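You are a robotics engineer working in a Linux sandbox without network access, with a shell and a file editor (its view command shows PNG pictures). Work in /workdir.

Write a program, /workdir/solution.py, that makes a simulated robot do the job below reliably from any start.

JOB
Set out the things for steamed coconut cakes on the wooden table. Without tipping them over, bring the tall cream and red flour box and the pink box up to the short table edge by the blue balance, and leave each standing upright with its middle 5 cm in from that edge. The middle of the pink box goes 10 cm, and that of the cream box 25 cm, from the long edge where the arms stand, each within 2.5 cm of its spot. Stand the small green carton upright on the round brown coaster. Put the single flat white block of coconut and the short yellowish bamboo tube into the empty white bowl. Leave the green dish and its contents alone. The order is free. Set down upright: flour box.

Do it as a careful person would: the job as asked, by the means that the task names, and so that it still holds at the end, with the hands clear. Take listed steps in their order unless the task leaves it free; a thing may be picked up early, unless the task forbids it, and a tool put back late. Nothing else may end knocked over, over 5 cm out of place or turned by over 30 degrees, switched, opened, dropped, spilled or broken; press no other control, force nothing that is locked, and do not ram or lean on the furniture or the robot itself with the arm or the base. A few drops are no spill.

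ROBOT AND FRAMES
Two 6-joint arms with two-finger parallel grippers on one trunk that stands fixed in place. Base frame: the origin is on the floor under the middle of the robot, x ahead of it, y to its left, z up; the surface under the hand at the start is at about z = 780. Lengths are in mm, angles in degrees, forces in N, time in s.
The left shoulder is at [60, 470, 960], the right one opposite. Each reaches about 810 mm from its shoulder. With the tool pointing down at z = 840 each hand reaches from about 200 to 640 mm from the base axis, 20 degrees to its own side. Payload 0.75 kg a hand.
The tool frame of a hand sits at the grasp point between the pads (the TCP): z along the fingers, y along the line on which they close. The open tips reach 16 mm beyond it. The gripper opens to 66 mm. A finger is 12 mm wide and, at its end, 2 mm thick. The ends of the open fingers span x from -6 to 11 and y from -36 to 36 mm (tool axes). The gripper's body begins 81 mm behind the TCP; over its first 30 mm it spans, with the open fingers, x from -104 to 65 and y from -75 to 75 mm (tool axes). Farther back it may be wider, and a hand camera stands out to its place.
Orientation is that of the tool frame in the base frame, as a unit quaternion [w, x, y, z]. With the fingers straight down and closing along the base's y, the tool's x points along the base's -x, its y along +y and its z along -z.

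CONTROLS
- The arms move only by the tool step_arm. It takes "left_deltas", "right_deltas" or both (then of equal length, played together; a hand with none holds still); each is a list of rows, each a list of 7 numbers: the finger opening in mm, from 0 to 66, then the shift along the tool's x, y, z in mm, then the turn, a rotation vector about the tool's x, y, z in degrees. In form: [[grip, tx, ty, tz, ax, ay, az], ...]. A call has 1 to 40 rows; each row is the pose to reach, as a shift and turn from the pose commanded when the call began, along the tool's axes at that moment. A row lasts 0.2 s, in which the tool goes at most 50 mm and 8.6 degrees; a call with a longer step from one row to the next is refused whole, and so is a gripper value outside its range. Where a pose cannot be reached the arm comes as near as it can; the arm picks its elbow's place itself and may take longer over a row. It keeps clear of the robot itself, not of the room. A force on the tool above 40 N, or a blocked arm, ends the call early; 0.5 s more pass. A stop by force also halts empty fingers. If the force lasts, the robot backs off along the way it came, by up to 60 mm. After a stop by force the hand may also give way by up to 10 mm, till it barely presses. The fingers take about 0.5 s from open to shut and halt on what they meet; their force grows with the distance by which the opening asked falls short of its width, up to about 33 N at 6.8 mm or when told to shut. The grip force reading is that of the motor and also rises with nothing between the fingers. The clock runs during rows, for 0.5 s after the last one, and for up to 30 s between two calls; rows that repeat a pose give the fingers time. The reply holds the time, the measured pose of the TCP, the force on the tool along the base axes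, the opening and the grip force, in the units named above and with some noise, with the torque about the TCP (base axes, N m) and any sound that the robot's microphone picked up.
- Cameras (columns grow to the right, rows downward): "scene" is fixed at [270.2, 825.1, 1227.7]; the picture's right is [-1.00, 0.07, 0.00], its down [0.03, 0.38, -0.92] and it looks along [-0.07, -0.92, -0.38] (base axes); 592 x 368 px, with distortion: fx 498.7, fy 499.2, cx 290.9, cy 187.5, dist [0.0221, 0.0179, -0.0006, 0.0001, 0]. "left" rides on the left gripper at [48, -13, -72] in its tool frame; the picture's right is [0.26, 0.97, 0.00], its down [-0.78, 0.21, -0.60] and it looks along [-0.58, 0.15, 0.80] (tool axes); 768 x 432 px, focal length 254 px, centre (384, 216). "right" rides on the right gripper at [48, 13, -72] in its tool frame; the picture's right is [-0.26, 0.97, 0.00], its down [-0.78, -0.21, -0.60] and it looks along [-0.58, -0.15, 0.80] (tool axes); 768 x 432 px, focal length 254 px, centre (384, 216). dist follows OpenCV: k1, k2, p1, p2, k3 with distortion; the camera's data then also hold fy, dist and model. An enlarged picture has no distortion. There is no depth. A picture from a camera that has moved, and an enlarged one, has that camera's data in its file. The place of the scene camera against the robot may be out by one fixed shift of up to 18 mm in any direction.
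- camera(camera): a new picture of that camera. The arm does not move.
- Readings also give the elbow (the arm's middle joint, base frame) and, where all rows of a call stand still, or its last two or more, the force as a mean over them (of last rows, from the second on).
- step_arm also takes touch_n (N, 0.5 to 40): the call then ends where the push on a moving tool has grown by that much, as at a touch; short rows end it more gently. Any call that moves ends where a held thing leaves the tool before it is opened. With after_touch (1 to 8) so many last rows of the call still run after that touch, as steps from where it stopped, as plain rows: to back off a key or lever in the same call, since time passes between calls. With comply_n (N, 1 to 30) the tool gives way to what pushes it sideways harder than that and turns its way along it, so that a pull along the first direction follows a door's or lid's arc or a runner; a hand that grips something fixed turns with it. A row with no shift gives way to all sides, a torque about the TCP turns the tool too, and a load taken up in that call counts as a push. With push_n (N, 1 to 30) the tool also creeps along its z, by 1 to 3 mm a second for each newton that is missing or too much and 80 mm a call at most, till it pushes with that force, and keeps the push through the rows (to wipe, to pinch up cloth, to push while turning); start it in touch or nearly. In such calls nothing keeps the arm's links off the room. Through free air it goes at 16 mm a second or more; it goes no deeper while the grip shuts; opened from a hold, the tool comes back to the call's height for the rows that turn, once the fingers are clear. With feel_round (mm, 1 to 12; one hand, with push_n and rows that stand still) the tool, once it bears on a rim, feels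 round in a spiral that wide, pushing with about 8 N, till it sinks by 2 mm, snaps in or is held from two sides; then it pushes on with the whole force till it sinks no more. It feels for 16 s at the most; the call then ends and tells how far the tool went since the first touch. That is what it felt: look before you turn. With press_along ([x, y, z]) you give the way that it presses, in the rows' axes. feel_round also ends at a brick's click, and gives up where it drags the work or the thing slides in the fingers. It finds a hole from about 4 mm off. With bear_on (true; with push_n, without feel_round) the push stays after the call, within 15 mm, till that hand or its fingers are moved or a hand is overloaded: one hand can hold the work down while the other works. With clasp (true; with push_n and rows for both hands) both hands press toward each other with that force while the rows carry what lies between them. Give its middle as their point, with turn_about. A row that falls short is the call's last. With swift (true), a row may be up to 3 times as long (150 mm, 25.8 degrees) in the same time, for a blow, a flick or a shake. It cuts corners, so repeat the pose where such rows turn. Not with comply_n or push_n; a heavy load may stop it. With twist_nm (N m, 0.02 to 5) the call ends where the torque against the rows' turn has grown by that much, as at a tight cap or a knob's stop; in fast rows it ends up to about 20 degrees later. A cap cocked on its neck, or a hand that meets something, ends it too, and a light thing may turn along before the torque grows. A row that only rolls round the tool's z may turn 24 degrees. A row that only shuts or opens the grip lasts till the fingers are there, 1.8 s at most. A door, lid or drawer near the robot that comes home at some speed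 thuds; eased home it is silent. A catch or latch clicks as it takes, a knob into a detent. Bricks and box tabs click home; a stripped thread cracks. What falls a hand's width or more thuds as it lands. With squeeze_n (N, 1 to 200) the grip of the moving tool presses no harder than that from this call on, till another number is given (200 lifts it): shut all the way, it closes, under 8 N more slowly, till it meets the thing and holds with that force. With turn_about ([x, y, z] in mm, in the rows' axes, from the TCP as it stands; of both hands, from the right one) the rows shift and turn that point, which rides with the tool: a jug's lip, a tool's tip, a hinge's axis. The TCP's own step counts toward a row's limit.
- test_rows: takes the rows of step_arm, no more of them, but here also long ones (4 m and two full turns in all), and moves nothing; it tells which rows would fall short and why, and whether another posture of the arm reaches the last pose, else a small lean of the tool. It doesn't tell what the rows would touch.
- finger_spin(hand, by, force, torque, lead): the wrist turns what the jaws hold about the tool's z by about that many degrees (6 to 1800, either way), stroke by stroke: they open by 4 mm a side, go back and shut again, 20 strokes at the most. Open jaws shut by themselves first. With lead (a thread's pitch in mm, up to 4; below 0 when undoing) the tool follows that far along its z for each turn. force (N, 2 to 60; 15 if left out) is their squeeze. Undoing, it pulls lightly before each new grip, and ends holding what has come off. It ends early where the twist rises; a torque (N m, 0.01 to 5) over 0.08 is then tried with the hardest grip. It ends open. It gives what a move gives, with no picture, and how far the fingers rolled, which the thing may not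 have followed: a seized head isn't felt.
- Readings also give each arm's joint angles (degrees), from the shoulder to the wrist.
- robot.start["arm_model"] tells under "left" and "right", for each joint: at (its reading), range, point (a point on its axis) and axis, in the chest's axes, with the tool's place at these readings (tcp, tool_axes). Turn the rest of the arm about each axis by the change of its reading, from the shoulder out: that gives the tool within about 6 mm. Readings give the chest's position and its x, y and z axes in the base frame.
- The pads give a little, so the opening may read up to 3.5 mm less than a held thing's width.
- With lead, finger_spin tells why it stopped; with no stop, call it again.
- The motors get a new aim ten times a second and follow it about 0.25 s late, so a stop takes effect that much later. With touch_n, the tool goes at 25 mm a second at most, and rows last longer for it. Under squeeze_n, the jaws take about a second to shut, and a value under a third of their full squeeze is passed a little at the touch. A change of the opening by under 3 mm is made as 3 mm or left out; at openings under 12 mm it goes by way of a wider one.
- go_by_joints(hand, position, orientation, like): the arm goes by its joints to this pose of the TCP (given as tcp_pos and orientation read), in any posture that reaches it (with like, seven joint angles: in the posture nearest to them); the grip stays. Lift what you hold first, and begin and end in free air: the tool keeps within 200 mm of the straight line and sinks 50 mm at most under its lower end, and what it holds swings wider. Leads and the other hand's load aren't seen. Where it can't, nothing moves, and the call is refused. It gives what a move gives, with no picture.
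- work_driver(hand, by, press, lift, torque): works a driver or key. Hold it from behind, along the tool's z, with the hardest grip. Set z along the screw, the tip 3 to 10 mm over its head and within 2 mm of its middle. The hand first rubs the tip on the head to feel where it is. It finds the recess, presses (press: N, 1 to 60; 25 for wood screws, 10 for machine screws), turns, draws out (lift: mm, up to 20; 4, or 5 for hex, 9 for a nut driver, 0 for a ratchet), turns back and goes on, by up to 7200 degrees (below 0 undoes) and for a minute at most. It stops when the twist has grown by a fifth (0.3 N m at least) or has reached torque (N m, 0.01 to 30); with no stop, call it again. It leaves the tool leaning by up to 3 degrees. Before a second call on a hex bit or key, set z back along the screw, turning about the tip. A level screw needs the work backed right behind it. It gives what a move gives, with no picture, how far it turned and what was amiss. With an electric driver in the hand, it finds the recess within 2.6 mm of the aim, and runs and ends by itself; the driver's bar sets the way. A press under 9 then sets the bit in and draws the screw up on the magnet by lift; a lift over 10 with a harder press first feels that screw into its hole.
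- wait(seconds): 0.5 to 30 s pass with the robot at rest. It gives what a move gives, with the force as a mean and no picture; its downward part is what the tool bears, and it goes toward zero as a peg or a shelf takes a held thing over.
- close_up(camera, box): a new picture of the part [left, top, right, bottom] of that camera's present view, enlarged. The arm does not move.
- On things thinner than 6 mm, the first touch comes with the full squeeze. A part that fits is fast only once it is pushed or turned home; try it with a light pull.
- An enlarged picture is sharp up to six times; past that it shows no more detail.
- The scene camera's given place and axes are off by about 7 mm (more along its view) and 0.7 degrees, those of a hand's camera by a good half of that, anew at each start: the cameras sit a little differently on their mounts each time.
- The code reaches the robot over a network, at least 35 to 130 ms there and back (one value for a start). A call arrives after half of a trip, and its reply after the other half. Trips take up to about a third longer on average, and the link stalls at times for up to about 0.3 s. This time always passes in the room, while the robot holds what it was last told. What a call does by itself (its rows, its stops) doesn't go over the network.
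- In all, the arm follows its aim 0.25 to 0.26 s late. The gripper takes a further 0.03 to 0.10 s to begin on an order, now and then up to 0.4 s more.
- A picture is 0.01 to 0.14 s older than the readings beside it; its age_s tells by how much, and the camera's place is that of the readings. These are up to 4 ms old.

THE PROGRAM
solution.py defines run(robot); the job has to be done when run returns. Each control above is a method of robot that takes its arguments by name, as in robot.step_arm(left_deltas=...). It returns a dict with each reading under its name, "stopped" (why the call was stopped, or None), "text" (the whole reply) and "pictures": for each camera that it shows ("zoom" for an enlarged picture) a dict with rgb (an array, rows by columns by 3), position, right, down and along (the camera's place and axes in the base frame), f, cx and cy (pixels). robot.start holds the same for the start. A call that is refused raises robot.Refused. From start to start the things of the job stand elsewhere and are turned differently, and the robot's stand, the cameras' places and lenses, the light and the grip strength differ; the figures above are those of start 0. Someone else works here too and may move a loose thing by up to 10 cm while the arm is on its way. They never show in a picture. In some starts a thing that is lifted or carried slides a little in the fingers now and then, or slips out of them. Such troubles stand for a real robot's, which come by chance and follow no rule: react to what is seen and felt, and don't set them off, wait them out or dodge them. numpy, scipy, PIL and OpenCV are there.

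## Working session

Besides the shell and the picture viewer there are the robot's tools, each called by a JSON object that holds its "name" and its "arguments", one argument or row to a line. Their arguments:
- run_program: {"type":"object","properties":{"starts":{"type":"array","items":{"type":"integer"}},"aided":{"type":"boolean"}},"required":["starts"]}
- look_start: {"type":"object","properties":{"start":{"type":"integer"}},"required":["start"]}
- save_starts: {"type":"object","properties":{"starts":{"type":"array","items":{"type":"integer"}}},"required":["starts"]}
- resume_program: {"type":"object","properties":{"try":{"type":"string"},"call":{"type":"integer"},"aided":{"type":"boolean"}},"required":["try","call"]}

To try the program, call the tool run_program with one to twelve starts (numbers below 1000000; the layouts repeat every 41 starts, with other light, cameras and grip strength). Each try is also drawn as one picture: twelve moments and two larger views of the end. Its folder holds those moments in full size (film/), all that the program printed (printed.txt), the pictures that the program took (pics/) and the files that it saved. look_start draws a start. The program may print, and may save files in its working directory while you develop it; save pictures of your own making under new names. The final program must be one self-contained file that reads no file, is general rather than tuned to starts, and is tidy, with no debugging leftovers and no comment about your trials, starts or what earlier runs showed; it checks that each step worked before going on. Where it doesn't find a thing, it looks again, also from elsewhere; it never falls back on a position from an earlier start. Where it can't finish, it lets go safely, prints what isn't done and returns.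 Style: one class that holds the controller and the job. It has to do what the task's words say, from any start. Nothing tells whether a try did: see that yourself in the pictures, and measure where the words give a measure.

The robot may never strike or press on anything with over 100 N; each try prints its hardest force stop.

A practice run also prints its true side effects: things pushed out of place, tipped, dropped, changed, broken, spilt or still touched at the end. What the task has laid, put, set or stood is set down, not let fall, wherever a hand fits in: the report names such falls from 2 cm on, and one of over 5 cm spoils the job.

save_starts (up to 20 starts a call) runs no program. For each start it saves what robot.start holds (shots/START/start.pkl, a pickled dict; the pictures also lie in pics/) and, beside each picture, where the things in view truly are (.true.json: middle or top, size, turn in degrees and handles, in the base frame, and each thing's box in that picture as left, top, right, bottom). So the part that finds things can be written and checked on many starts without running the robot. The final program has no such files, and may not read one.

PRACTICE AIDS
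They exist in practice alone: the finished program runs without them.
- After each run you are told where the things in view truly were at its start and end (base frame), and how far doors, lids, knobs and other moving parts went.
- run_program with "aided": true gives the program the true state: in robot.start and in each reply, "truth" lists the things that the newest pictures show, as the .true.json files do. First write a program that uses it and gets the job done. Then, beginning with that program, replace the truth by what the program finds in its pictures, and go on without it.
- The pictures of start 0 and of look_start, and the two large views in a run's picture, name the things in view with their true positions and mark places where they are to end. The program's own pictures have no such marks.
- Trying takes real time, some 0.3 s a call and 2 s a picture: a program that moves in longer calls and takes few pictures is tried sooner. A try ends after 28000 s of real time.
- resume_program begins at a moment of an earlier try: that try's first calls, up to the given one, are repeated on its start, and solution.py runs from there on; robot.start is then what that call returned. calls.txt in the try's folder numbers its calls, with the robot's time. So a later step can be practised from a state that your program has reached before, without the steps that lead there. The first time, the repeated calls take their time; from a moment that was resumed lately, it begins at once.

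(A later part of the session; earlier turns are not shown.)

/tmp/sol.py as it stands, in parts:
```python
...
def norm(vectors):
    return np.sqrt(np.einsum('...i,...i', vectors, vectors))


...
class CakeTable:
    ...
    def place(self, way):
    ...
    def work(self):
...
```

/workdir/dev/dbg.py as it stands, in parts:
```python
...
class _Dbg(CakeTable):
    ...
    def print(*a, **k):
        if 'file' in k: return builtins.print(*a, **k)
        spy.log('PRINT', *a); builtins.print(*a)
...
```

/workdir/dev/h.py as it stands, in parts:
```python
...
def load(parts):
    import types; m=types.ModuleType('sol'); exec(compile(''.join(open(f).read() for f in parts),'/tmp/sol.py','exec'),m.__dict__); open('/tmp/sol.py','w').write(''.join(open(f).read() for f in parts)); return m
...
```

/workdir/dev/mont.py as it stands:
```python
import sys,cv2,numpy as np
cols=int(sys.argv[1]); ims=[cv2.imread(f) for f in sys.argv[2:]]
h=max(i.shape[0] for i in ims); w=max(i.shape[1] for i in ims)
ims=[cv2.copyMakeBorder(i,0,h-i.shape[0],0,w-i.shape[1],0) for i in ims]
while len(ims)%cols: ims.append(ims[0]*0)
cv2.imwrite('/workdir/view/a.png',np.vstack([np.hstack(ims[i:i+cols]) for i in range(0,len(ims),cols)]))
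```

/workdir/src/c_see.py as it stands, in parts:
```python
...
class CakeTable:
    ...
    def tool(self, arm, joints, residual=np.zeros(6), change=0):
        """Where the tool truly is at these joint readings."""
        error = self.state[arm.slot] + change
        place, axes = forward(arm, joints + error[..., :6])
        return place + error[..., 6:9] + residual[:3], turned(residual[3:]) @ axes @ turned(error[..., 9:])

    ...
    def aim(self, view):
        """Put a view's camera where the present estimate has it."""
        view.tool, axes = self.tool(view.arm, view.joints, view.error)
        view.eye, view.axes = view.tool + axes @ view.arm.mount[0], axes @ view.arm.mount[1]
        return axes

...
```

View /workdir/runs/016_start161/film.png

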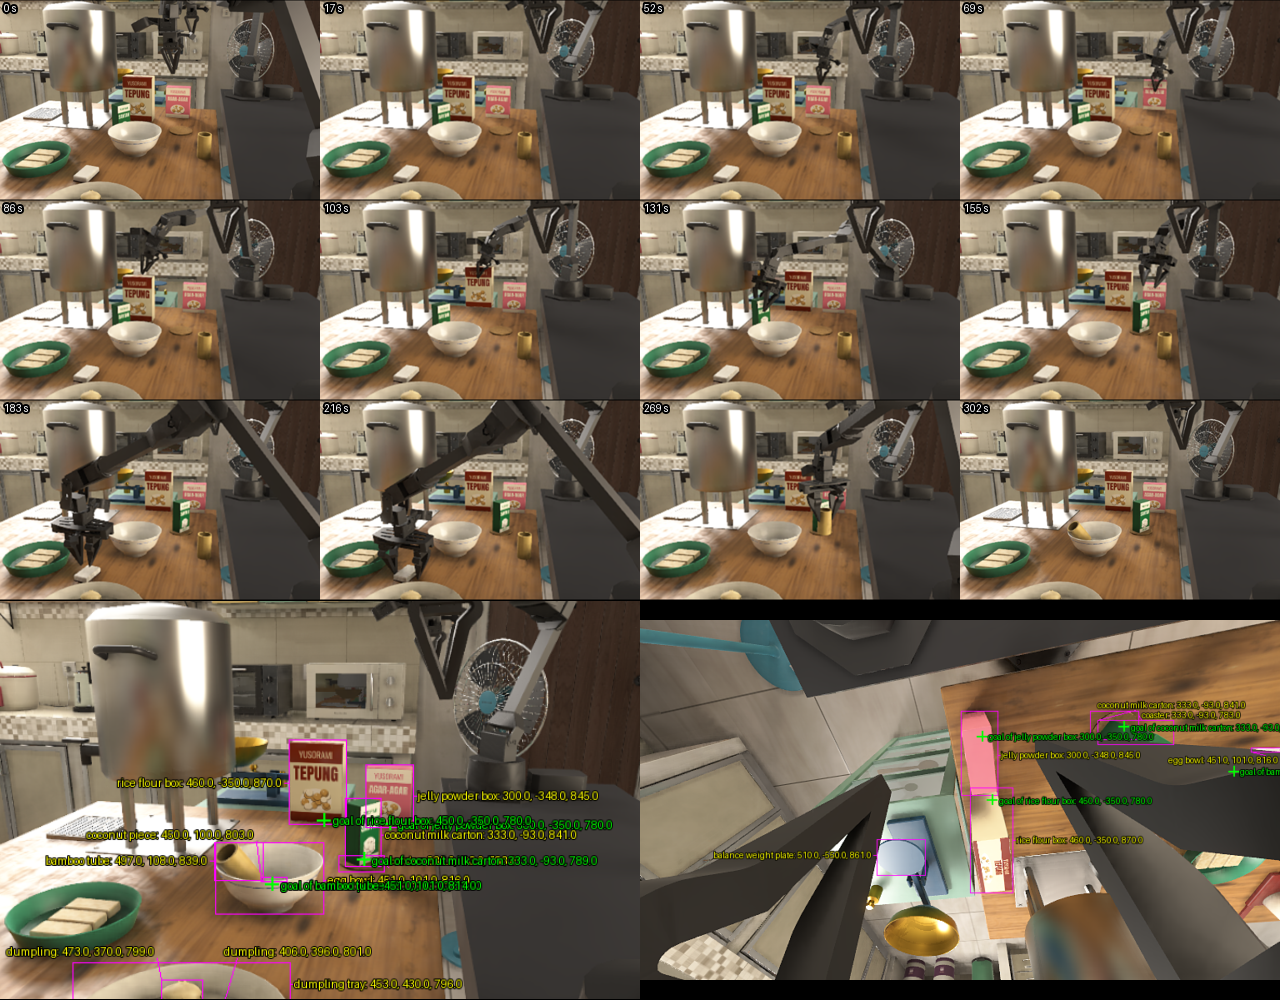

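```bash
cd /workdir && sed -n '/PICK tube/,$p' runs/016_start163/log.txt | cut -c1-230; echo;  sed -n '/PICK tube/,$p' runs/016_start128/log.txt | cut -c1-230; cat dev/tape.py; python3 dev/mont.py 2 runs/016_start161/o230.jpg runs/016_start161/o235.jpg runs/016_start161/o238.jpg runs/016_start163/o209.jpg runs/016_start163/o212.jpg runs/016_start128/o207.jpg
```

```text
[183 223] PICK tube left [314.    3.  837.2 -15.   10. ] -> [437.8  38.6 867.9 -15.   10. ] bowl w40.0 c6
[186 237]   look l [364.1  28.1 915.3 -43.4  10.5] res [ 0.7  0.4  0.2 -0.   0.1 -0.1] | tube   | tube0.7:0.99 
[189 240]   look l [300.6   6.3 916.2 -14.8  10.4] res [-0.7 -0.   0.1 -0.1  0.  -0. ] | tube   | tube1.0:0.97 coco1.0:0.63 
[192 243]   look l [306.3   6.6 876.5 -14.9   9.9] res [-0.   0.  -0.2 -0.   0.1  0. ] | tube   | tube1.0:0.98 coco1.0:0.56 
[195 249]   grip 0 -> 39.8 9.6 [315.1   3.9 835.6 -15.4  10. ]
[198 251]   look l [315.5   2.6 861.5 -15.6  10.4] res [-0.2 -0.   0.2  0.   0.1 -0.1] | None  | held  w39.8 | coco0.2:0.33 coas0.4:0.70 
[201 256]   look l [321.9  10.  935.  -14.8  10.6] res [-0.2  0.3  0.2 -0.1 -0.1  0.1] | bowl  | held  w39.8 | bowl0.2:0.87 
[204 259]   look l [377.7  25.7 946.9 -23.   10.2] res [-0.2  0.4  0.1  0.  -0.2  0. ] | bowl  | held  w39.8 | bowl0.5:0.99 coco0.2:0.54 
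[205 262] STOP stopped in row 4 (left hand): the held thing left the tool; the commanded pose is now the measured one
[205 262] PRINT Trouble: the tube has slipped out.
[207 266]   grip 66.0 -> 66.1 0.0 [ 414.7   43.6 1054.4  -15.4   10.1]
[209 267]   look l [ 415.3   42.9 1054.9  -15.2   10. ] res [ 0.5 -0.1  0.5 -0.2  0.1  0.2] | tube   | tube1.0:0.10 coco1.0:0.54 
[209 267] LOOKFOR tube
[212 272]   look l [ 301.7  142.1 1057.2  -57.7   26.1] res [ 0.3  0.4  0.7 -0.1  0.1  0.1] | None   | tube0.9:0.02 coco1.0:0.49 
[212 272]   -> True [397.   23.3 831. ] 
[216 278]   look r [ 243.8 -204.5 1097.8  -11.     6.9] res [-0.4  0.   0.3  0.1 -0.1 -0. ] | None   | tube1.0:0.57 
[217 280] PRINT All is set out.
[217 280] END {'pink box': [300.0, -298.0, 845.0], 'flour box': [451.0, -301.0, 870.0], 'carton': [280.0, -126.0, 841.0], 'bowl': [438.0, 38.0, 815.0], 'dish': [610.0, 158.0, 795.0], 'tray': [371.0, 368.0, 795.0], 'steamer': [733.

[188 235] PICK tube right [288.8  68.2 837.1  60.   10. ] -> [430.7 -39.8 867.9  60.   10. ] bowl w40.0 c6
[192 252]   look r [ 249.9 -199.4 1050.    25.7    0. ] res [-1.1  0.3  0.6 -0.1 -0.1 -0.1] | tube   |  
[195 255]   look r [265.3 -75.1 979.6  43.2   4.8] res [-1.3 -0.7 -0.9 -0.2  0.1 -0.1] | tube   | tube0.5:0.69 
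[198 258]   look r [282.1  56.3 913.1  60.1  10.2] res [-1.4 -0.7 -1.9 -0.2  0.1 -0.1] | tube   | tube1.0:0.96 
[201 261]   look r [285.3  65.8 878.6  60.2   9.9] res [-0.5 -0.8 -1.6 -0.2  0.  -0.1] | tube   | tube1.0:0.96 coco0.8:0.41 
[204 266]   grip 0 -> 39.6 8.5 [290.6  70.7 837.4  59.7  10.4]
[205 268] STOP stopped in row 3 (right hand): the held thing left the tool; the commanded pose is now the measured one
[205 268] PRINT Trouble: the right arm has stopped: stopped in row 3 (right hand): the held thing left the tool; the commanded pose is now the measured one.
[207 269]   HOLD tube [ 9.3  0.  14.9] [ 0. -4. -0.]
[207 269]   look r [291.8  69.8 863.1  59.7  10.1] res [ 0.  -0.9 -0.6 -0.3  0.1 -0. ] | None  | held  w35.0 | tube1.0:0.58 coco0.6:0.33 MOVED ['tube']
[211 272]   look r [290.5  71.6 878.8  59.9  10.4] res [-0.2 -0.6 -1.1 -0.2  0.1 -0.1] | None  | held  w35.0 | tube1.0:0.56 coco0.7:0.40 
[211 272] PRINT Trouble: the tube cannot be set down as planned.
[219 280]   lowered [ 0.3  0.8 -3.   0.4  0.6] [-4.4, -7.2, 4.8]
[220 281]   grip 56.0 -> 56.1 0.1 [291.4  70.7 848.5  60.2  10.4]
[222 284]   grip 66.0 -> 66.0 0.1 [285.2  56.3 926.5  60.2  10.4]
[224 285]   look r [283.8  56.6 926.5  60.2  10.5] res [-1.2 -0.4 -1.5 -0.2 -0.1 -0.1] | tube   | tube1.0:0.96 
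[224 285] PICK tube right [290.1  66.1 836.9  60.   10. ] -> [431.  -39.9 867.9  60.   10. ] bowl w40.0 c5
[227 299]   look r [281.6  54.1 915.7  60.1  10. ] res [-0.9 -0.5 -1.4 -0.3 -0.  -0.1] | tube   | tube1.0:0.95 coco1.0:0.67 
[230 302]   look r [287.5  58.2 874.8  59.6   9.7] res [-0.4 -0.7 -1.1 -0.1  0.  -0.1] | tube   | tube1.0:0.95 coco0.8:0.43 
[233 307]   grip 0 -> 35.0 9.0 [290.9  70.7 837.5  60.2  10.4]
[236 310]   look r [291.6  71.2 863.5  60.5  10.6] res [ 0.1 -0.8 -0.3 -0.2  0.1 -0. ] | None  | held  w35.0 | tube1.0:0.52 coco0.6:0.31 
[239 315]   look r [318.8  31.3 924.8  58.5  10.6] res [-0.1 -0.6 -0.3 -0.1  0.1 -0. ] | bowl  | held  w35.0 | bowl0.6:0.81 tube1.0:0.48 
[242 318]   look r [379.1  -5.2 943.   59.1  10.4] res [-0.1 -0.4 -0.5 -0.1  0.1 -0. ] | bowl  | held  w35.0 | bowl0.4:1.00 tube1.0:0.53 
[245 321]   look r [433.2 -35.1 943.7  59.7  10.5] res [ 0.2 -0.2 -0.1 -0.2 -0.  -0.1] | bowl  | held  w35.0 | bowl0.4:0.99 tube1.0:0.53 
[254 329]   lowered [ 1.1  1.4 -1.   0.2  0.5] [-6.9, -6.7, 4.0]
[255 331]   grip 56.0 -> 56.1 0.1 [433.8 -34.6 863.8  60.2  10.2]
[257 334]   grip 66.0 -> 66.0 0.0 [424.4 -54.7 976.1  60.1  10.3]
[259 335]   look r [424.4 -55.1 977.9  60.4  10.4] res [ 0.1 -0.7  0.7 -0.3 -0.   0.1] | tube   | tray0.2:0.68 tube1.0:0.55 
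[259 335]   inbowl tube [1.0, 0.92]
[262 339]   look r [ 338.6 -230.  1078.8   37.4   -8.4] res [-0.3  0.1  1.2  0.1 -0.1 -0. ] | None   | tube1.0:0.52 coas0.7:0.69 
[263 341] PRINT All is set out.
[263 341] END {'pink box': [313.0, -354.0, 845.0], 'flour box': [453.0, -353.0, 870.0], 'carton': [293.0, -165.0, 841.0], 'bowl': [432.0, -38.0, 816.0], 'dish': [611.0, 89.0, 795.0], 'tray': [371.0, 299.0, 795.0], 'steamer': [733.
import sys; sys.path.insert(0,'dev')
from h import *
S=load(sorted(glob.glob('src/*.py')))
def replay(run,side):
    st=int(run.split('start')[1]); start=pickle.load(open(f'shots/{st%41}/start.pkl','rb'))
    model=start['arm_model'][side]; pts=np.array(model['point']+[model['tcp']])+start['chest position']
    arm=S.Record(shoulder=pts[1],links=S.norm(np.diff(pts[1::2],axis=0)))
    def rd(o):
        w,x,y,z=o[side+'_orientation']; return np.array(o[side+'_tcp_pos']),S.Rotation.from_quat([x,y,z,w]).as_matrix()
    P,R=rd(start); out=[]
    for i,(k,kw,o) in enumerate(pickle.load(open(run+'/tape.pkl','rb')),1):
        if k=='camera': continue
        rows=kw.get(side+'_deltas')
        if rows:
            r=np.array(rows[-1]); P,R=P+R@r[1:4],R@S.turned(r[4:])
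        p,a=rd(o)
        if rows and (o['stopped'] or 'out of reach' in o['text']): P,R=p,a
        out.append(S.Record(i=i,k=k,n=len(rows or []),P=P,p=p,cj=S.inverse(arm,P,R)[0],j=S.inverse(arm,p,a)[0],o=o,kw=kw))
    return out
if __name__=='__main__':
    np.set_printoptions(precision=2); side=sys.argv[2]; last=None
    for e in replay(sys.argv[1],side):
        if int(sys.argv[3])<=e.i<=int(sys.argv[4]): print(e.i,e.k[:4],e.n,'p',e.p.round(1),'cmd-p',(e.P-e.p).round(1),'dcmd',e.cj-last.cj,'lag',e.cj-e.j,np.round(e.o[side+'_force']))
        last=e
```

View /workdir/view/a.png

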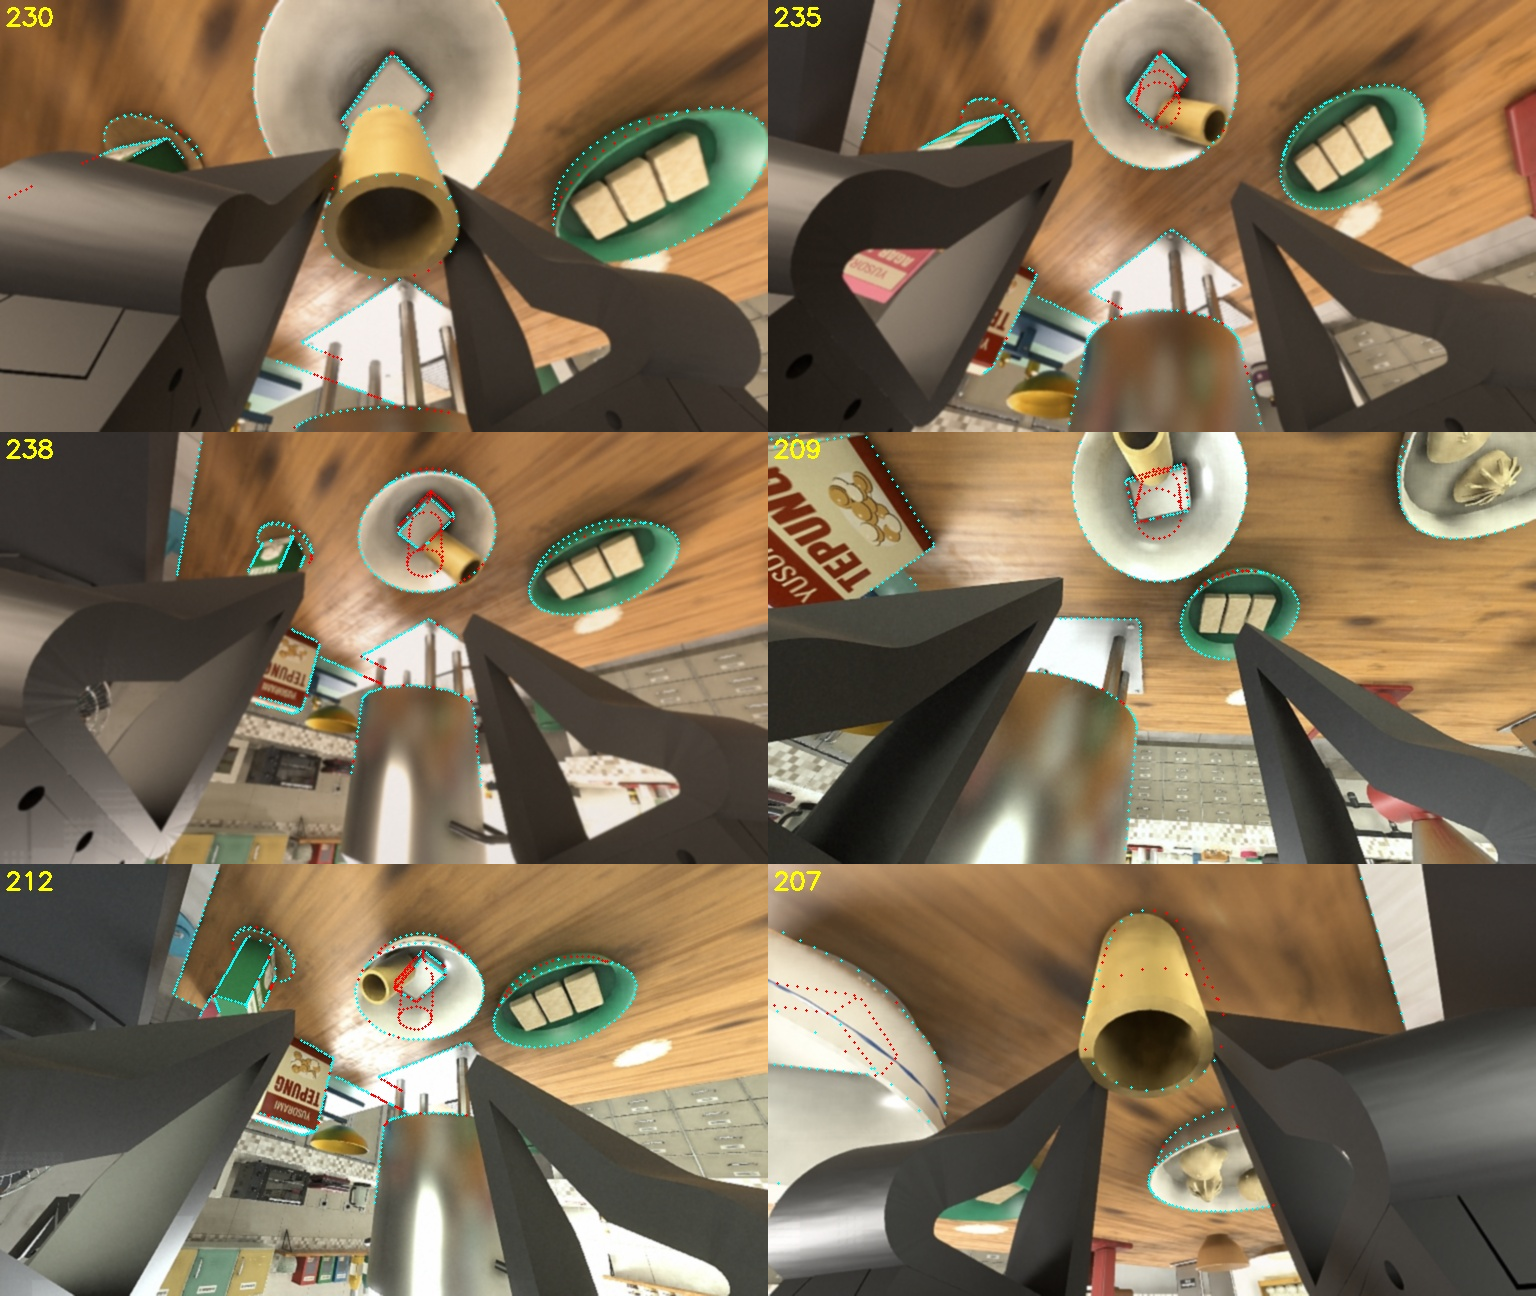

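```bash
cd /workdir && cat > /tmp/g.py <<'EOF'
import pickle,sys
for run,side,a,b in (('016_start161','left',226,234),('016_start163','left',201,208),('016_start128','right',203,212),('016_start128','right',231,238),('016_start161','left',150,154)):
    print(run)
    for i,(k,kw,o) in enumerate(pickle.load(open('runs/'+run+'/tape.pkl','rb')),1):
        if a<=i<=b and k!='camera': print(' ',i,k,len(kw.get(side+'_deltas',[])),o['clock'],o[side+'_tcp_pos'],o[side+'_gripper_width'],o[side+'_gripper_force'],o[side+'_force'],[l for l in o['text'].split('\n') if ':' not in l[:24] or 'stop' in l or 'sound' in l][:2])
EOF
python3 /tmp/g.py; grep -h "HOLD" runs/01[3-6]*/log.txt | sed -E 's/^\[[^]]*\] +HOLD //' | awk '{print}' | python3 -c "
import sys,re,numpy as np
for l in sys.stdin:
    n=l.split('[')[0].strip(); v=[np.array(x.split(),float) for x in re.findall(r'\[([^]]*)\]',l)]
    if np.linalg.norm(v[0])>8: print(n,v[0],v[1])
"; python3 dev/mont.py 2 runs/016_start128/o236.jpg runs/016_start128/o245.jpg runs/016_start128/o259.jpg runs/016_start128/o230.jpg
```

```text
016_start161
  226 wait 0 272.6 [374.9, 97.4, 936.4] 40.1 8.9 [-10.0, 11.2, -1.1] []
  228 step_arm 5 274.4 [450.6, 104.3, 937.8] 39.9 9.0 [-19.4, 17.9, -5.6] ["left joints allow a turn about the tool's z of: [150.0, -190.0]"]
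  229 wait 0 275.4 [451.7, 104.1, 938.4] 39.9 8.8 [-19.6, 17.5, -5.3] []
  231 step_arm 1 277.7 [453.4, 102.9, 938.7] 14.2 0.1 [8.6, -8.6, 5.1] ["left joints allow a turn about the tool's z of: [150.0, -190.0]", 'stopped in row 1 (left hand): the held thing left the tool; the commanded pose is now the measured one']
  232 step_arm 10 280.3 [444.6, 107.8, 1048.6] 0.0 11.7 [7.2, -6.9, -3.2] ["left joints allow a turn about the tool's z of: [150.0, -190.0]"]
  233 step_arm 2 281.6 [443.5, 108.8, 1053.5] 65.5 0.1 [9.3, -9.2, 1.2] ["left joints allow a turn about the tool's z of: [150.0, -190.0]"]
  234 wait 0 282.7 [443.5, 108.8, 1053.6] 65.5 0.1 [9.8, -8.8, 1.9] []
016_start163
  202 step_arm 4 258.2 [379.7, 22.8, 946.5] 39.8 9.7 [-12.8, 19.2, -4.6] ["left joints allow a turn about the tool's z of: [200.0, -140.0]"]
  203 wait 0 259.3 [380.1, 22.7, 946.4] 39.8 9.4 [-11.7, 18.1, -4.0] []
  205 step_arm 4 261.7 [436.2, 35.9, 941.3] 19.3 0.0 [-6.7, 9.6, -3.9] ["left joints allow a turn about the tool's z of: [210.0, -140.0]", 'stopped in row 4 (left hand): the held thing left the tool; the commanded pose is now the measured one']
  206 step_arm 10 264.3 [417.4, 40.3, 1053.0] 0.0 16.4 [-3.2, 6.1, -1.9] ["left joints allow a turn about the tool's z of: [0.0, -140.0]"]
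  207 step_arm 2 265.8 [415.9, 41.0, 1053.8] 66.1 0.0 [-4.3, 6.7, -0.8] ["left joints allow a turn about the tool's z of: [0.0, -140.0]"]
  208 wait 0 266.9 [415.8, 40.9, 1053.8] 66.1 0.1 [-4.2, 6.3, -0.5] []
016_start128
  203 step_arm 3 263.4 [291.8, 71.4, 833.0] 65.7 0.1 [-8.8, -19.3, 2.6] ["right joints allow a turn about the tool's z of: [160.0, -180.0]"]
  204 step_arm 2 265.8 [292.5, 73.2, 833.2] 39.6 8.5 [-7.5, -15.2, 1.9] ["right joints allow a turn about the tool's z of: [160.0, -180.0]"]
  205 step_arm 3 267.6 [292.9, 72.2, 857.8] 35.0 11.4 [-6.1, -16.5, -1.9] ["right joints allow a turn about the tool's z of: [160.0, -180.0]", 'stopped in row 3 (right hand): the held thing left the tool; the commanded pose is now the measured one']
  206 wait 0 268.7 [293.0, 72.4, 858.0] 35.0 11.4 [-5.4, -14.6, -3.3] []
  208 step_arm 2 270.3 [292.5, 74.3, 882.7] 35.0 11.6 [-0.3, 1.4, -7.3] ["right joints allow a turn about the tool's z of: [160.0, -180.0]"]
  209 step_arm 2 271.3 [291.8, 73.8, 874.6] 35.0 11.3 [-10.2, -21.4, -1.4] ["right joints allow a turn about the tool's z of: [160.0, -180.0]"]
  210 wait 0 272.4 [291.9, 73.9, 874.3] 35.0 11.4 [-8.3, -21.4, -1.6] []
  212 step_arm 1 273.8 [291.9, 73.6, 868.6] 35.0 11.5 [1.6, 2.4, 5.7] ["right joints allow a turn about the tool's z of: [160.0, -180.0]"]
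016_start128
  231 step_arm 3 303.2 [292.0, 63.7, 851.4] 66.0 0.0 [-7.0, -17.9, 2.1] ["right joints allow a turn about the tool's z of: [160.0, -180.0]"]
  232 step_arm 3 304.4 [292.8, 70.1, 833.4] 66.0 0.2 [-7.4, -20.0, 2.4] ["right joints allow a turn about the tool's z of: [160.0, -180.0]"]
  233 step_arm 2 307.2 [293.4, 73.5, 833.5] 35.0 9.0 [-1.5, -4.3, 2.4] ["right joints allow a turn about the tool's z of: [160.0, -180.0]"]
  234 step_arm 3 308.4 [293.6, 73.7, 857.8] 35.0 8.7 [0.2, 1.5, -8.1] ["right joints allow a turn about the tool's z of: [160.0, -180.0]"]
  235 wait 0 309.5 [293.5, 73.9, 858.7] 35.0 8.7 [0.4, 1.7, -8.4] []
  237 step_arm 5 313.6 [320.1, 33.4, 918.9] 35.0 9.0 [2.4, 5.9, -6.4] ["right joints allow a turn about the tool's z of: [170.0, -180.0]"]
  238 wait 0 314.7 [320.6, 33.4, 919.8] 35.0 9.0 [3.6, 9.8, -5.3] []
016_start161
  150 step_arm 1 178.1 [532.1, 260.9, 797.6] 65.9 0.2 [-17.7, 8.0, 3.9] ["left joints allow a turn about the tool's z of: [90.0, -250.0]"]
  151 step_arm 2 180.9 [532.9, 260.1, 797.1] 39.7 9.1 [-14.2, 6.6, 3.2] ["left joints allow a turn about the tool's z of: [90.0, -250.0]"]
  152 step_arm 4 183.1 [534.4, 259.2, 825.4] 23.2 0.1 [-6.2, 2.1, -0.2] ["left joints allow a turn about the tool's z of: [90.0, -250.0]", 'stopped in row 4 (left hand): the held thing left the tool; the commanded pose is now the measured one']
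  153 step_arm 6 184.1 [533.6, 259.0, 825.5] 10.8 0.0 [5.9, -1.6, 2.1] ["left joints allow a turn about the tool's z of: [90.0, -250.0]", 'stopped in row 1 (left hand): the held thing left the tool; the commanded pose is now the measured one']
  154 wait 0 185.1 [534.1, 258.5, 825.6] 0.0 7.9 [-7.4, 3.2, -0.6] []
coconut [-4.1 -0.  -8.1] [  0. -12.  -0.]
coconut [ 1.   0.  11.3] [ 0. 11.  0.]
carton [ 5.6  0.  21.3] [-0.  1. -0.]
tube [ 5.3 -0.  14.2] [0. 1. 0.]
flour box [-0.4 -0.1 27. ] [ 0. -1.  0.]
flour box [ 1.5 -0.1 15. ] [ 0.  1. -0.]
pink box [ 7.8  0.  18.4] [-0. -1.  0.]
pink box [11.4  0.  17.7] [-0. -1.  0.]
flour box [ 7.9 -0.1 20.5] [ 0. -2. -0.]
pink box [-0.1  0.  23. ] [-0. -1.  0.]
flour box [-0.9 -0.  27. ] [0. 0. 0.]
carton [-4.6  0.  -6.6] [0. 1. 0.]
tube [-3.4  0.   9.9] [-0.  2. -0.]
flour box [16.5 -0.   9.2] [-0. -2. -0.]
flour box [ 3.9 -0.3 20.7] [-0. -3.  0.]
flour box [-27.4   0.   13.8] [ -0. -12.  -0.]
pink box [10.6 -0.  -6.9] [-0. -0.  0.]
tube [ 9.3  0.  14.9] [ 0. -4. -0.]
tube [ 5.7  0.  18.6] [ 0.  0. -0.]
flour box [ 9.4 -0.  -5.8] [ 0. -1.  0.]
```

View /workdir/view/a.png

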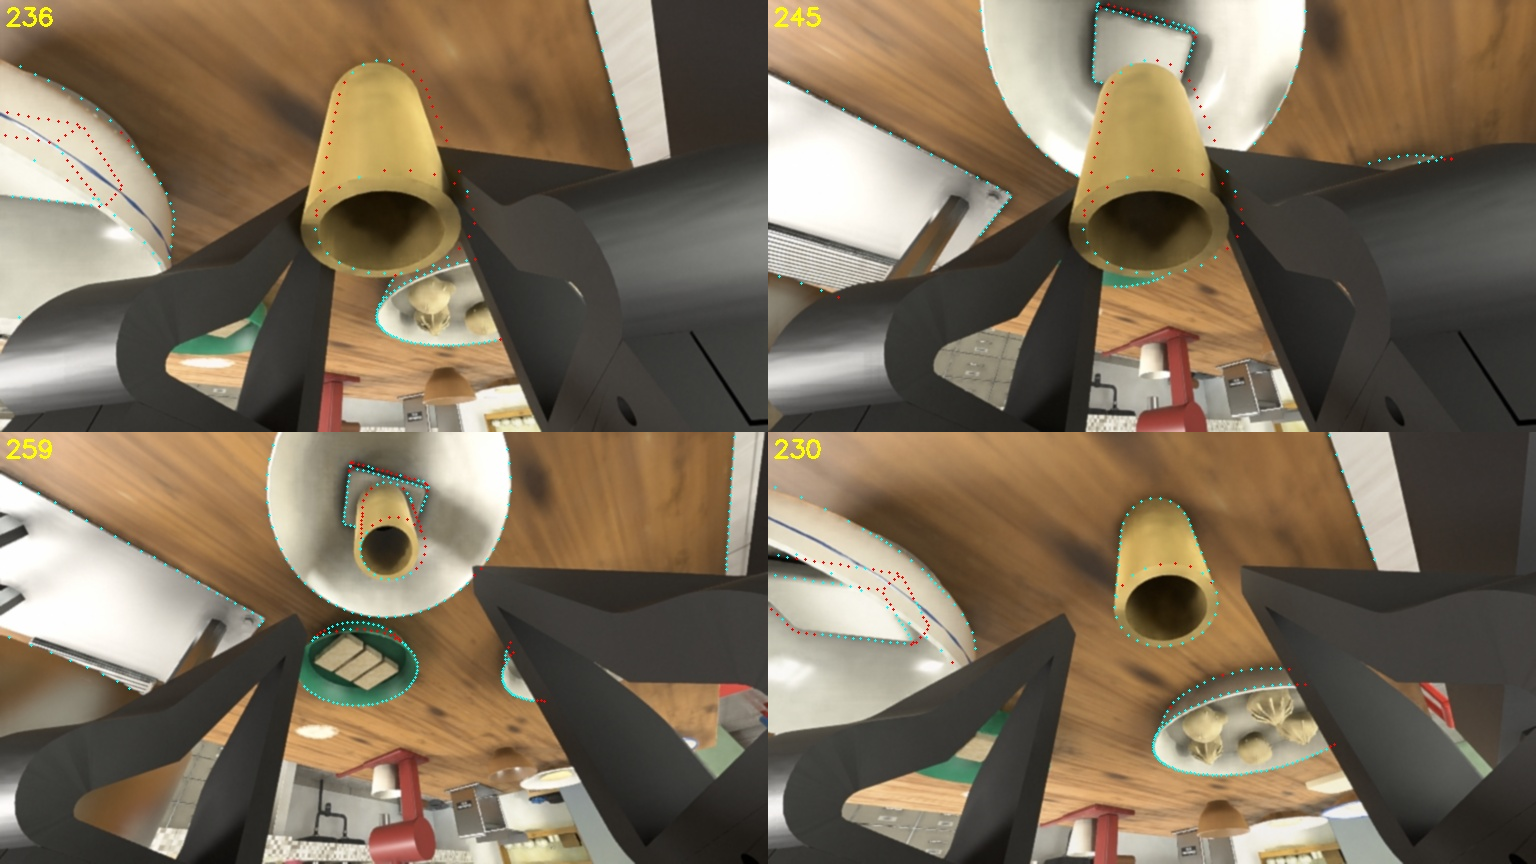

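```bash
cd /workdir && sed -n '/PICK flour/,/PICK cart/p' runs/016_start123/log.txt | cut -c1-200 | head -32; python3 dev/mont.py 2 runs/016_start128/o041.jpg runs/016_start161/o075.jpg runs/016_start123/o078.jpg runs/016_start123/o084.jpg runs/016_start123/o087.jpg runs/016_start123/o090.jpg
```

```text
[63 85] PICK flour box right [ 549.  -238.   931.4   -0.1   25. ] -> [ 443.2 -300.3  931.4   -0.    25. ] table w55.0 c6
[66 88]   look r [ 408.  -269.7 1000.7   -0.5   10.5] res [ 0.9  0.4 -0.4 -0.  -0.2 -0.1] | flour box   | flou0.8:0.93 dish0.2:0.69 
[69 90]   look r [ 508.1 -240.4 1020.6   -0.2   25. ] res [-0.2  0.5 -0.2 -0.1  0.  -0.1] | flour box   | flou0.7:0.91 
[72 93]   look r [ 523.7 -235.9  987.8    0.2   25. ] res [ 0.1  0.5 -0.3 -0.2  0.1 -0. ] | flour box   | flou0.7:0.93 
[75 98]   grip 0 -> 54.0 14.2 [ 551.2 -236.7  932.3    0.4   25.3]
[78 101]   HOLD flour box [16.5 -0.   9.2] [-0. -2. -0.]
[78 101]   look r [ 552.  -238.3  951.8    0.3   25. ] res [ 0.5  0.3 -0.1 -0.2 -0.  -0. ] | None  | held  w54.0 |  MOVED ['flour box']
[81 103]   look r [ 551.7 -239.5  972.2    0.1   24.9] res [-0.1  0.1 -0.2 -0.2  0.1  0.1] | None  | held  w54.0 |  
[84 106]   HOLD flour box [ 3.9 -0.3 20.7] [-0. -3.  0.]
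[84 106]   look r [ 499.5 -274.7  975.5    0.    24.5] res [ 0.4  0.1 -0.1 -0.1 -0.  -0. ] | table  | held  w54.0 |  MOVED ['flour box']
[87 109]   look r [ 498.9 -273.6  994.2    0.2   24.1] res [ 0.3  0.3  0.  -0.1 -0.   0. ] | None  | held  w54.0 |  
[90 112]   HOLD flour box [-27.4   0.   13.8] [ -0. -12.  -0.]
[90 112]   look r [ 459.1 -300.   990.    -0.1   19.8] res [ 0.3  0.4 -0.2 -0.1 -0.   0. ] | table  | held  w54.0 |  MOVED ['flour box']
[93 114]   look r [ 458.7 -300.6 1007.3   -0.3   19.9] res [ 0.2  0.2 -0.3 -0.1 -0.  -0. ] | None  | held  w54.0 |  
[96 118]   look r [ 450.5 -299.1  997.7   -0.2    8.5] res [ 0.2  0.2  0.  -0.1 -0.1 -0.1] | table  | held  w54.0 | flou0.8:0.63 
[102 124]   lowered [-0.9 -0.1 12.   0.  -0.1] [-14.6, -5.8, -3.9]
[103 125]   grip 66.0 -> 66.0 0.0 [ 449.7 -300.7  984.1   -0.     8. ]
[105 128]   grip 66.0 -> 66.0 0.0 [ 435.8 -299.9 1083.9   -0.2    8.3]
[107 130]   look r [ 435.7 -300.1 1085.1   -0.2    8.3] res [-0.1  0.   0.8 -0.1 -0.  -0.1] | flour box   | flou0.7:0.83 dish0.4:0.66 
[107 130] PICK carton right [404.8 -66.4 864.8  10.4   0. ] -> [ 279.9 -123.   871.    25.4    0. ] coaster w35.0 c2
[110 134] PICK flour box right [ 410.9 -298.7  932.    -1.1    0. ] -> [ 446.7 -300.3  932.1   -0.     0. ] table w55.0 c5
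[113 138]   look r [ 411.5 -299.  1023.7   -1.3   -0.6] res [ 0.2  0.1  0.2 -0.2  0.1 -0.1] | flour box   | flou0.9:0.94 
[116 141]   look r [ 409.7 -298.8  989.    -1.3   -0.1] res [ 0.1  0.1  0.5 -0.2  0.  -0. ] | flour box   | flou0.9:0.95 
[119 146]   grip 0 -> 54.0 13.9 [ 412.  -296.8  932.4   -1.3    0.1]
[122 148]   look r [ 411.7 -297.7  953.6   -1.4   -0.1] res [ 0.2 -0.3 -0.3 -0.1  0.  -0. ] | None  | held  w54.0 |  
[125 152]   HOLD flour box [-2.1  0.  -1. ] [-0. -1. -0.]
[125 152]   look r [ 448.6 -300.7  957.4    0.2    0.3] res [-0.1  0.2 -0.3 -0.   0.1  0.1] | table  | held  w54.0 |  
[133 158]   lowered [-0.2 -0.2 -0.3  0.2  0.5] [-8.0, -2.6, -0.6]
[134 160]   grip 66.0 -> 66.0 0.1 [ 446.  -300.5  931.2    0.2   -0.6]
[136 163]   grip 66.0 -> 66.0 0.0 [ 447.7 -300.7 1025.3    0.     0.1]
[138 164]   look r [ 447.7 -300.8 1026.7   -0.2    0. ] res [-0.3 -0.   0.6 -0.3  0.1 -0.1] | flour box   | flou0.9:0.97 
[138 164] PICK carton right [403.9 -66.1 864.8  10.4   0. ] -> [ 280.  -122.9  871.    25.4    0. ] coaster w35.0 c2
```

View /workdir/view/a.png

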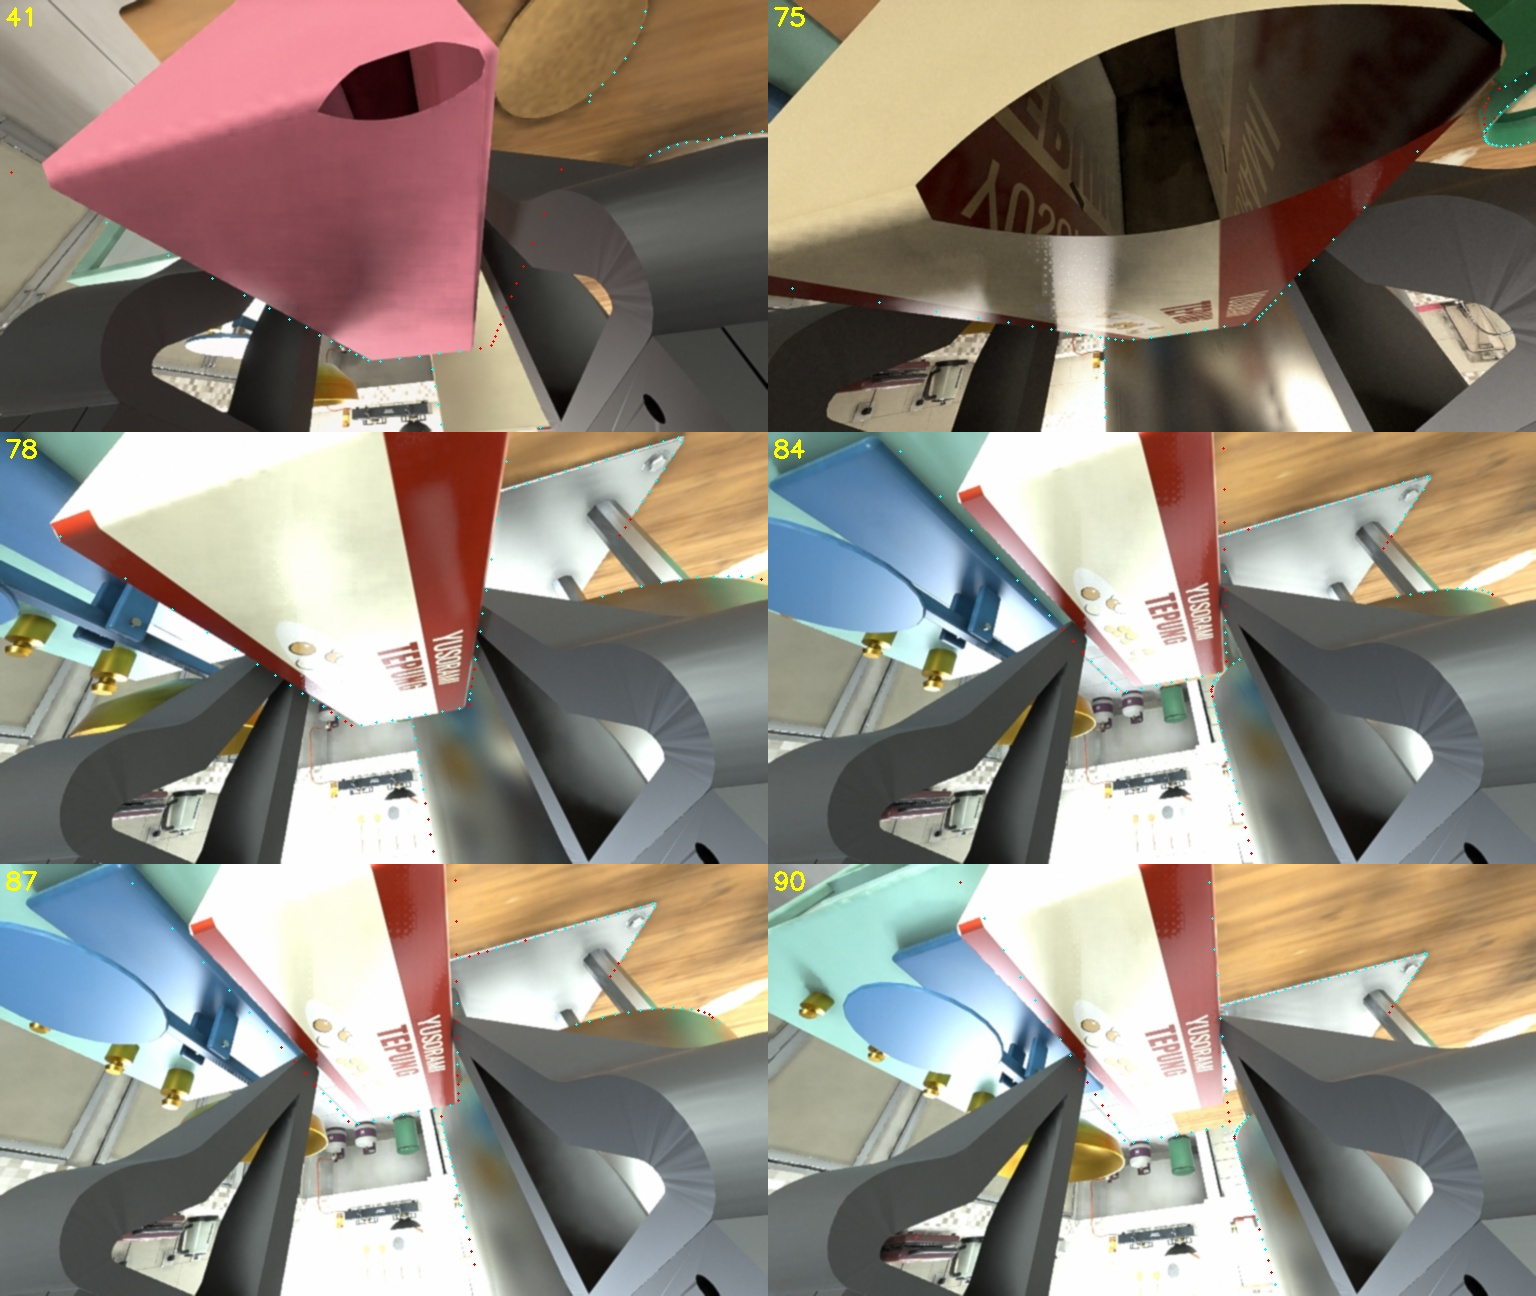

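```bash
cd /workdir && ls dev; cat dev/h.py; ls runs/016_start123/pics | head -8; ls runs/016_start123/pics | wc -l; grep -c camera runs/016_start123/calls.txt; df -h /workdir | tail -1
```

```text
calib.py
calib0.py
dbg.py
ed.py
errmodel.py
ev.sh
grid.py
h.py
jerr.py
kin.py
lag.py
mont.py
mount.py
ov.py
plotpx.py
pnp0.py
probe7.py
px.pkl
rect.py
starts.pkl
stats.py
t_map.py
t_plan.py
t_rand.py
t_survey.py
tape.py
top.py
tri.py
vis0.py
import sys,pickle,glob,time,os
os.environ['OMP_NUM_THREADS']='1'; os.environ['OPENBLAS_NUM_THREADS']='1'
import numpy as np, cv2
cv2.setNumThreads(1)
np.set_printoptions(precision=1,suppress=True,linewidth=200)
LAY,_=pickle.load(open('/workdir/dev/starts.pkl','rb'))
TN={'flour box':'rice flour box','pink box':'jelly powder box','carton':'coconut milk carton','bowl':'egg bowl','dish':'tempeh dish','tray':'dumpling tray','tube':'bamboo tube','coconut':'coconut piece','coaster':'coaster'}
def truth(s):
    T=LAY[s%41]; b=T['balance weight plate']['centre']; x0,y0=b[0]-310,b[1]+150
    o={k:(np.array(T[v]['centre'],float),T[v]['yaw']) for k,v in TN.items() if v in T}
    o['table']=(np.array([x0,y0,780.]),0); o['steamer']=(np.array([x0+530,y0+230,780.]),0); return o
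def load(parts):
    import types; m=types.ModuleType('sol'); exec(compile(''.join(open(f).read() for f in parts),'/tmp/sol.py','exec'),m.__dict__); open('/tmp/sol.py','w').write(''.join(open(f).read() for f in parts)); return m
def overlay(S,c,v,names=None):
    im=(cv2.cvtColor(v.lab,cv2.COLOR_Lab2BGR)*255).astype(np.uint8)
    own=cv2.resize((v.own<S.FAR).astype(np.uint8),None,fx=4,fy=4,interpolation=0)>0; im[own]=im[own]//2+np.uint8([60,0,0])
    for n in names or c.things:
        l=S.outline(v,S.KINDS[n].fine,*c.where(n),c.cover(v,n)); h=S.edge_hits(v,l,1.2+.8*l.scale)
        for u,w,k in zip(l.spots,l.weight,h):
            if w>0: cv2.circle(im,tuple(np.rint(u).astype(int).tolist()),1,(255,255,0) if k>.5 else (0,0,255),-1)
    return im
000_left.json
000_left.png
000_right.json
000_right.png
000_scene.json
000_scene.png
006_left.json
006_left.png
120
57
/dev/vda        252G  3.9G   78G   5% /
```

```bash
cd /workdir && cp -r src dev/src016 && cat > dev/replay.py <<'EOF'
"""replay a run with the source it was made with; dumps in-hand cases and other views"""
import sys; sys.path.insert(0,'dev')
from h import *
import copy
class Player:
    class Refused(Exception): pass
    def __init__(s,run):
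        s.run=run; s.start=pickle.load(open(run+'/start.pkl','rb')); s.tape=pickle.load(open(run+'/tape.pkl','rb')); s.n=0; s.off=0
    def __getattr__(s,k):
        def call(**kw):
            a,b,o=s.tape[s.n]; s.n+=1; assert a==k,(s.n,a,k)
            for key in kw:
                if key.endswith('deltas'):
                    assert len(kw[key])==len(b[key]),s.n; s.off=max(s.off,abs(np.array(kw[key])-b[key]).max())
            if k=='camera':
                c=kw['camera']; o=dict(o); o['pictures']={c:dict(o['pictures'][c],rgb=cv2.imread(f'{s.run}/pics/{s.n:03d}_{c}.png')[...,::-1].copy())}
            return o
        return call
def one(run):
    S=load(sorted(glob.glob(SRC+'/*.py'))); S.print=lambda *a:None; cases=[]
    class C(S.CakeTable):
        def recheck_hold(self,view):
            h=view.arm.held; ax=self.aim(view)
            cases.append(dict(run=run,n=self.robot.n,side=view.arm.name,eye=view.eye.copy(),axes=view.axes.copy(),tool=view.tool.copy(),tool_axes=ax,own=view.own,name=h.name,place=h.place.copy(),haxes=h.axes.copy(),opening=view.arm.opening,pick=self.npick))
            super().recheck_hold(view)
        def pick(self,way): self.npick=self.robot.n; super().pick(way)
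    p=Player(run)
    try: C(p).work()
    except AssertionError as e: print(run,'diverged',e)
    print(run,p.n,len(p.tape),p.off,len(cases),flush=True); pickle.dump(cases,open(run+'/holds.pkl','wb'))
if __name__=='__main__':
    SRC=sys.argv[1]
    from multiprocessing import Pool
    Pool(2).map(one,sys.argv[2:],1)
EOF
time timeout 570 python3 dev/replay.py dev/src016 runs/016_start*
```

```text
[ WARN:0@1.676] global loadsave.cpp:275 findDecoder imread_('runs/016_start123/pics/005_left.png'): can't open/read file: check file path/integrity
[ WARN:0@1.691] global loadsave.cpp:275 findDecoder imread_('runs/016_start124/pics/005_left.png'): can't open/read file: check file path/integrity
[ WARN:0@3.100] global loadsave.cpp:275 findDecoder imread_('runs/016_start126/pics/005_left.png'): can't open/read file: check file path/integrity
[ WARN:0@3.122] global loadsave.cpp:275 findDecoder imread_('runs/016_start127/pics/005_left.png'): can't open/read file: check file path/integrity
[ WARN:0@4.464] global loadsave.cpp:275 findDecoder imread_('runs/016_start149/pics/005_left.png'): can't open/read file: check file path/integrity
[ WARN:0@4.510] global loadsave.cpp:275 findDecoder imread_('runs/016_start128/pics/005_left.png'): can't open/read file: check file path/integrity
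[ WARN:0@5.836] global loadsave.cpp:275 findDecoder imread_('runs/016_start157/pics/005_left.png'): can't open/read file: check file path/integrity
[ WARN:0@5.915] global loadsave.cpp:275 findDecoder imread_('runs/016_start159/pics/005_left.png'): can't open/read file: check file path/integrity
[ WARN:0@7.249] global loadsave.cpp:275 findDecoder imread_('runs/016_start160/pics/005_left.png'): can't open/read file: check file path/integrity
[ WARN:0@7.349] global loadsave.cpp:275 findDecoder imread_('runs/016_start161/pics/005_left.png'): can't open/read file: check file path/integrity
[ WARN:0@8.611] global loadsave.cpp:275 findDecoder imread_('runs/016_start162/pics/005_left.png'): can't open/read file: check file path/integrity
[ WARN:0@8.628] global loadsave.cpp:275 findDecoder imread_('runs/016_start163/pics/005_left.png'): can't open/read file: check file path/integrity
multiprocessing.pool.RemoteTraceback: 
"""
Traceback (most recent call last):
  File "/workdir/dev/replay.py", line 28, in one
    try: C(p).work()
         ~~~~~~~~~^^
  File "/tmp/sol.py", line 1344, in work
    if self.attempt(self.survey) and self.known('table'):
       ~~~~~~~~~~~~^^^^^^^^^^^^^
  File "/tmp/sol.py", line 1255, in attempt
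    step(*arguments)
    ~~~~^^^^^^^^^^^^
  File "/tmp/sol.py", line 1285, in survey
    views.append(self.snap(arm))
                 ~~~~~~~~~^^^^^
  File "/tmp/sol.py", line 535, in snap
    view = prepared(self.robot.camera(camera=arm.name)['pictures'][arm.name])
                    ~~~~~~~~~~~~~~~~~^^^^^^^^^^^^^^^^^
  File "/workdir/dev/replay.py", line 16, in call
    c=kw['camera']; o=dict(o); o['pictures']={c:dict(o['pictures'][c],rgb=cv2.imread(f'{s.run}/pics/{s.n:03d}_{c}.png')[...,::-1].copy())}
                                                                          ~~~~~~~~~~~~~~~~~~~~~~~~~~~~~~~~~~~~~~~~~~~~~^^^^^^^^^^
TypeError: 'NoneType' object is not subscriptable
"""

The above exception was the direct cause of the following exception:

Traceback (most recent call last):
  File "/workdir/dev/replay.py", line 34, in <module>
    Pool(2).map(one,sys.argv[2:],1)
    ~~~~~~~~~~~^^^^^^^^^^^^^^^^^^^^
TypeError: 'NoneType' object is not subscriptable

real	0m8.770s
user	0m16.328s
sys	0m0.554s
```

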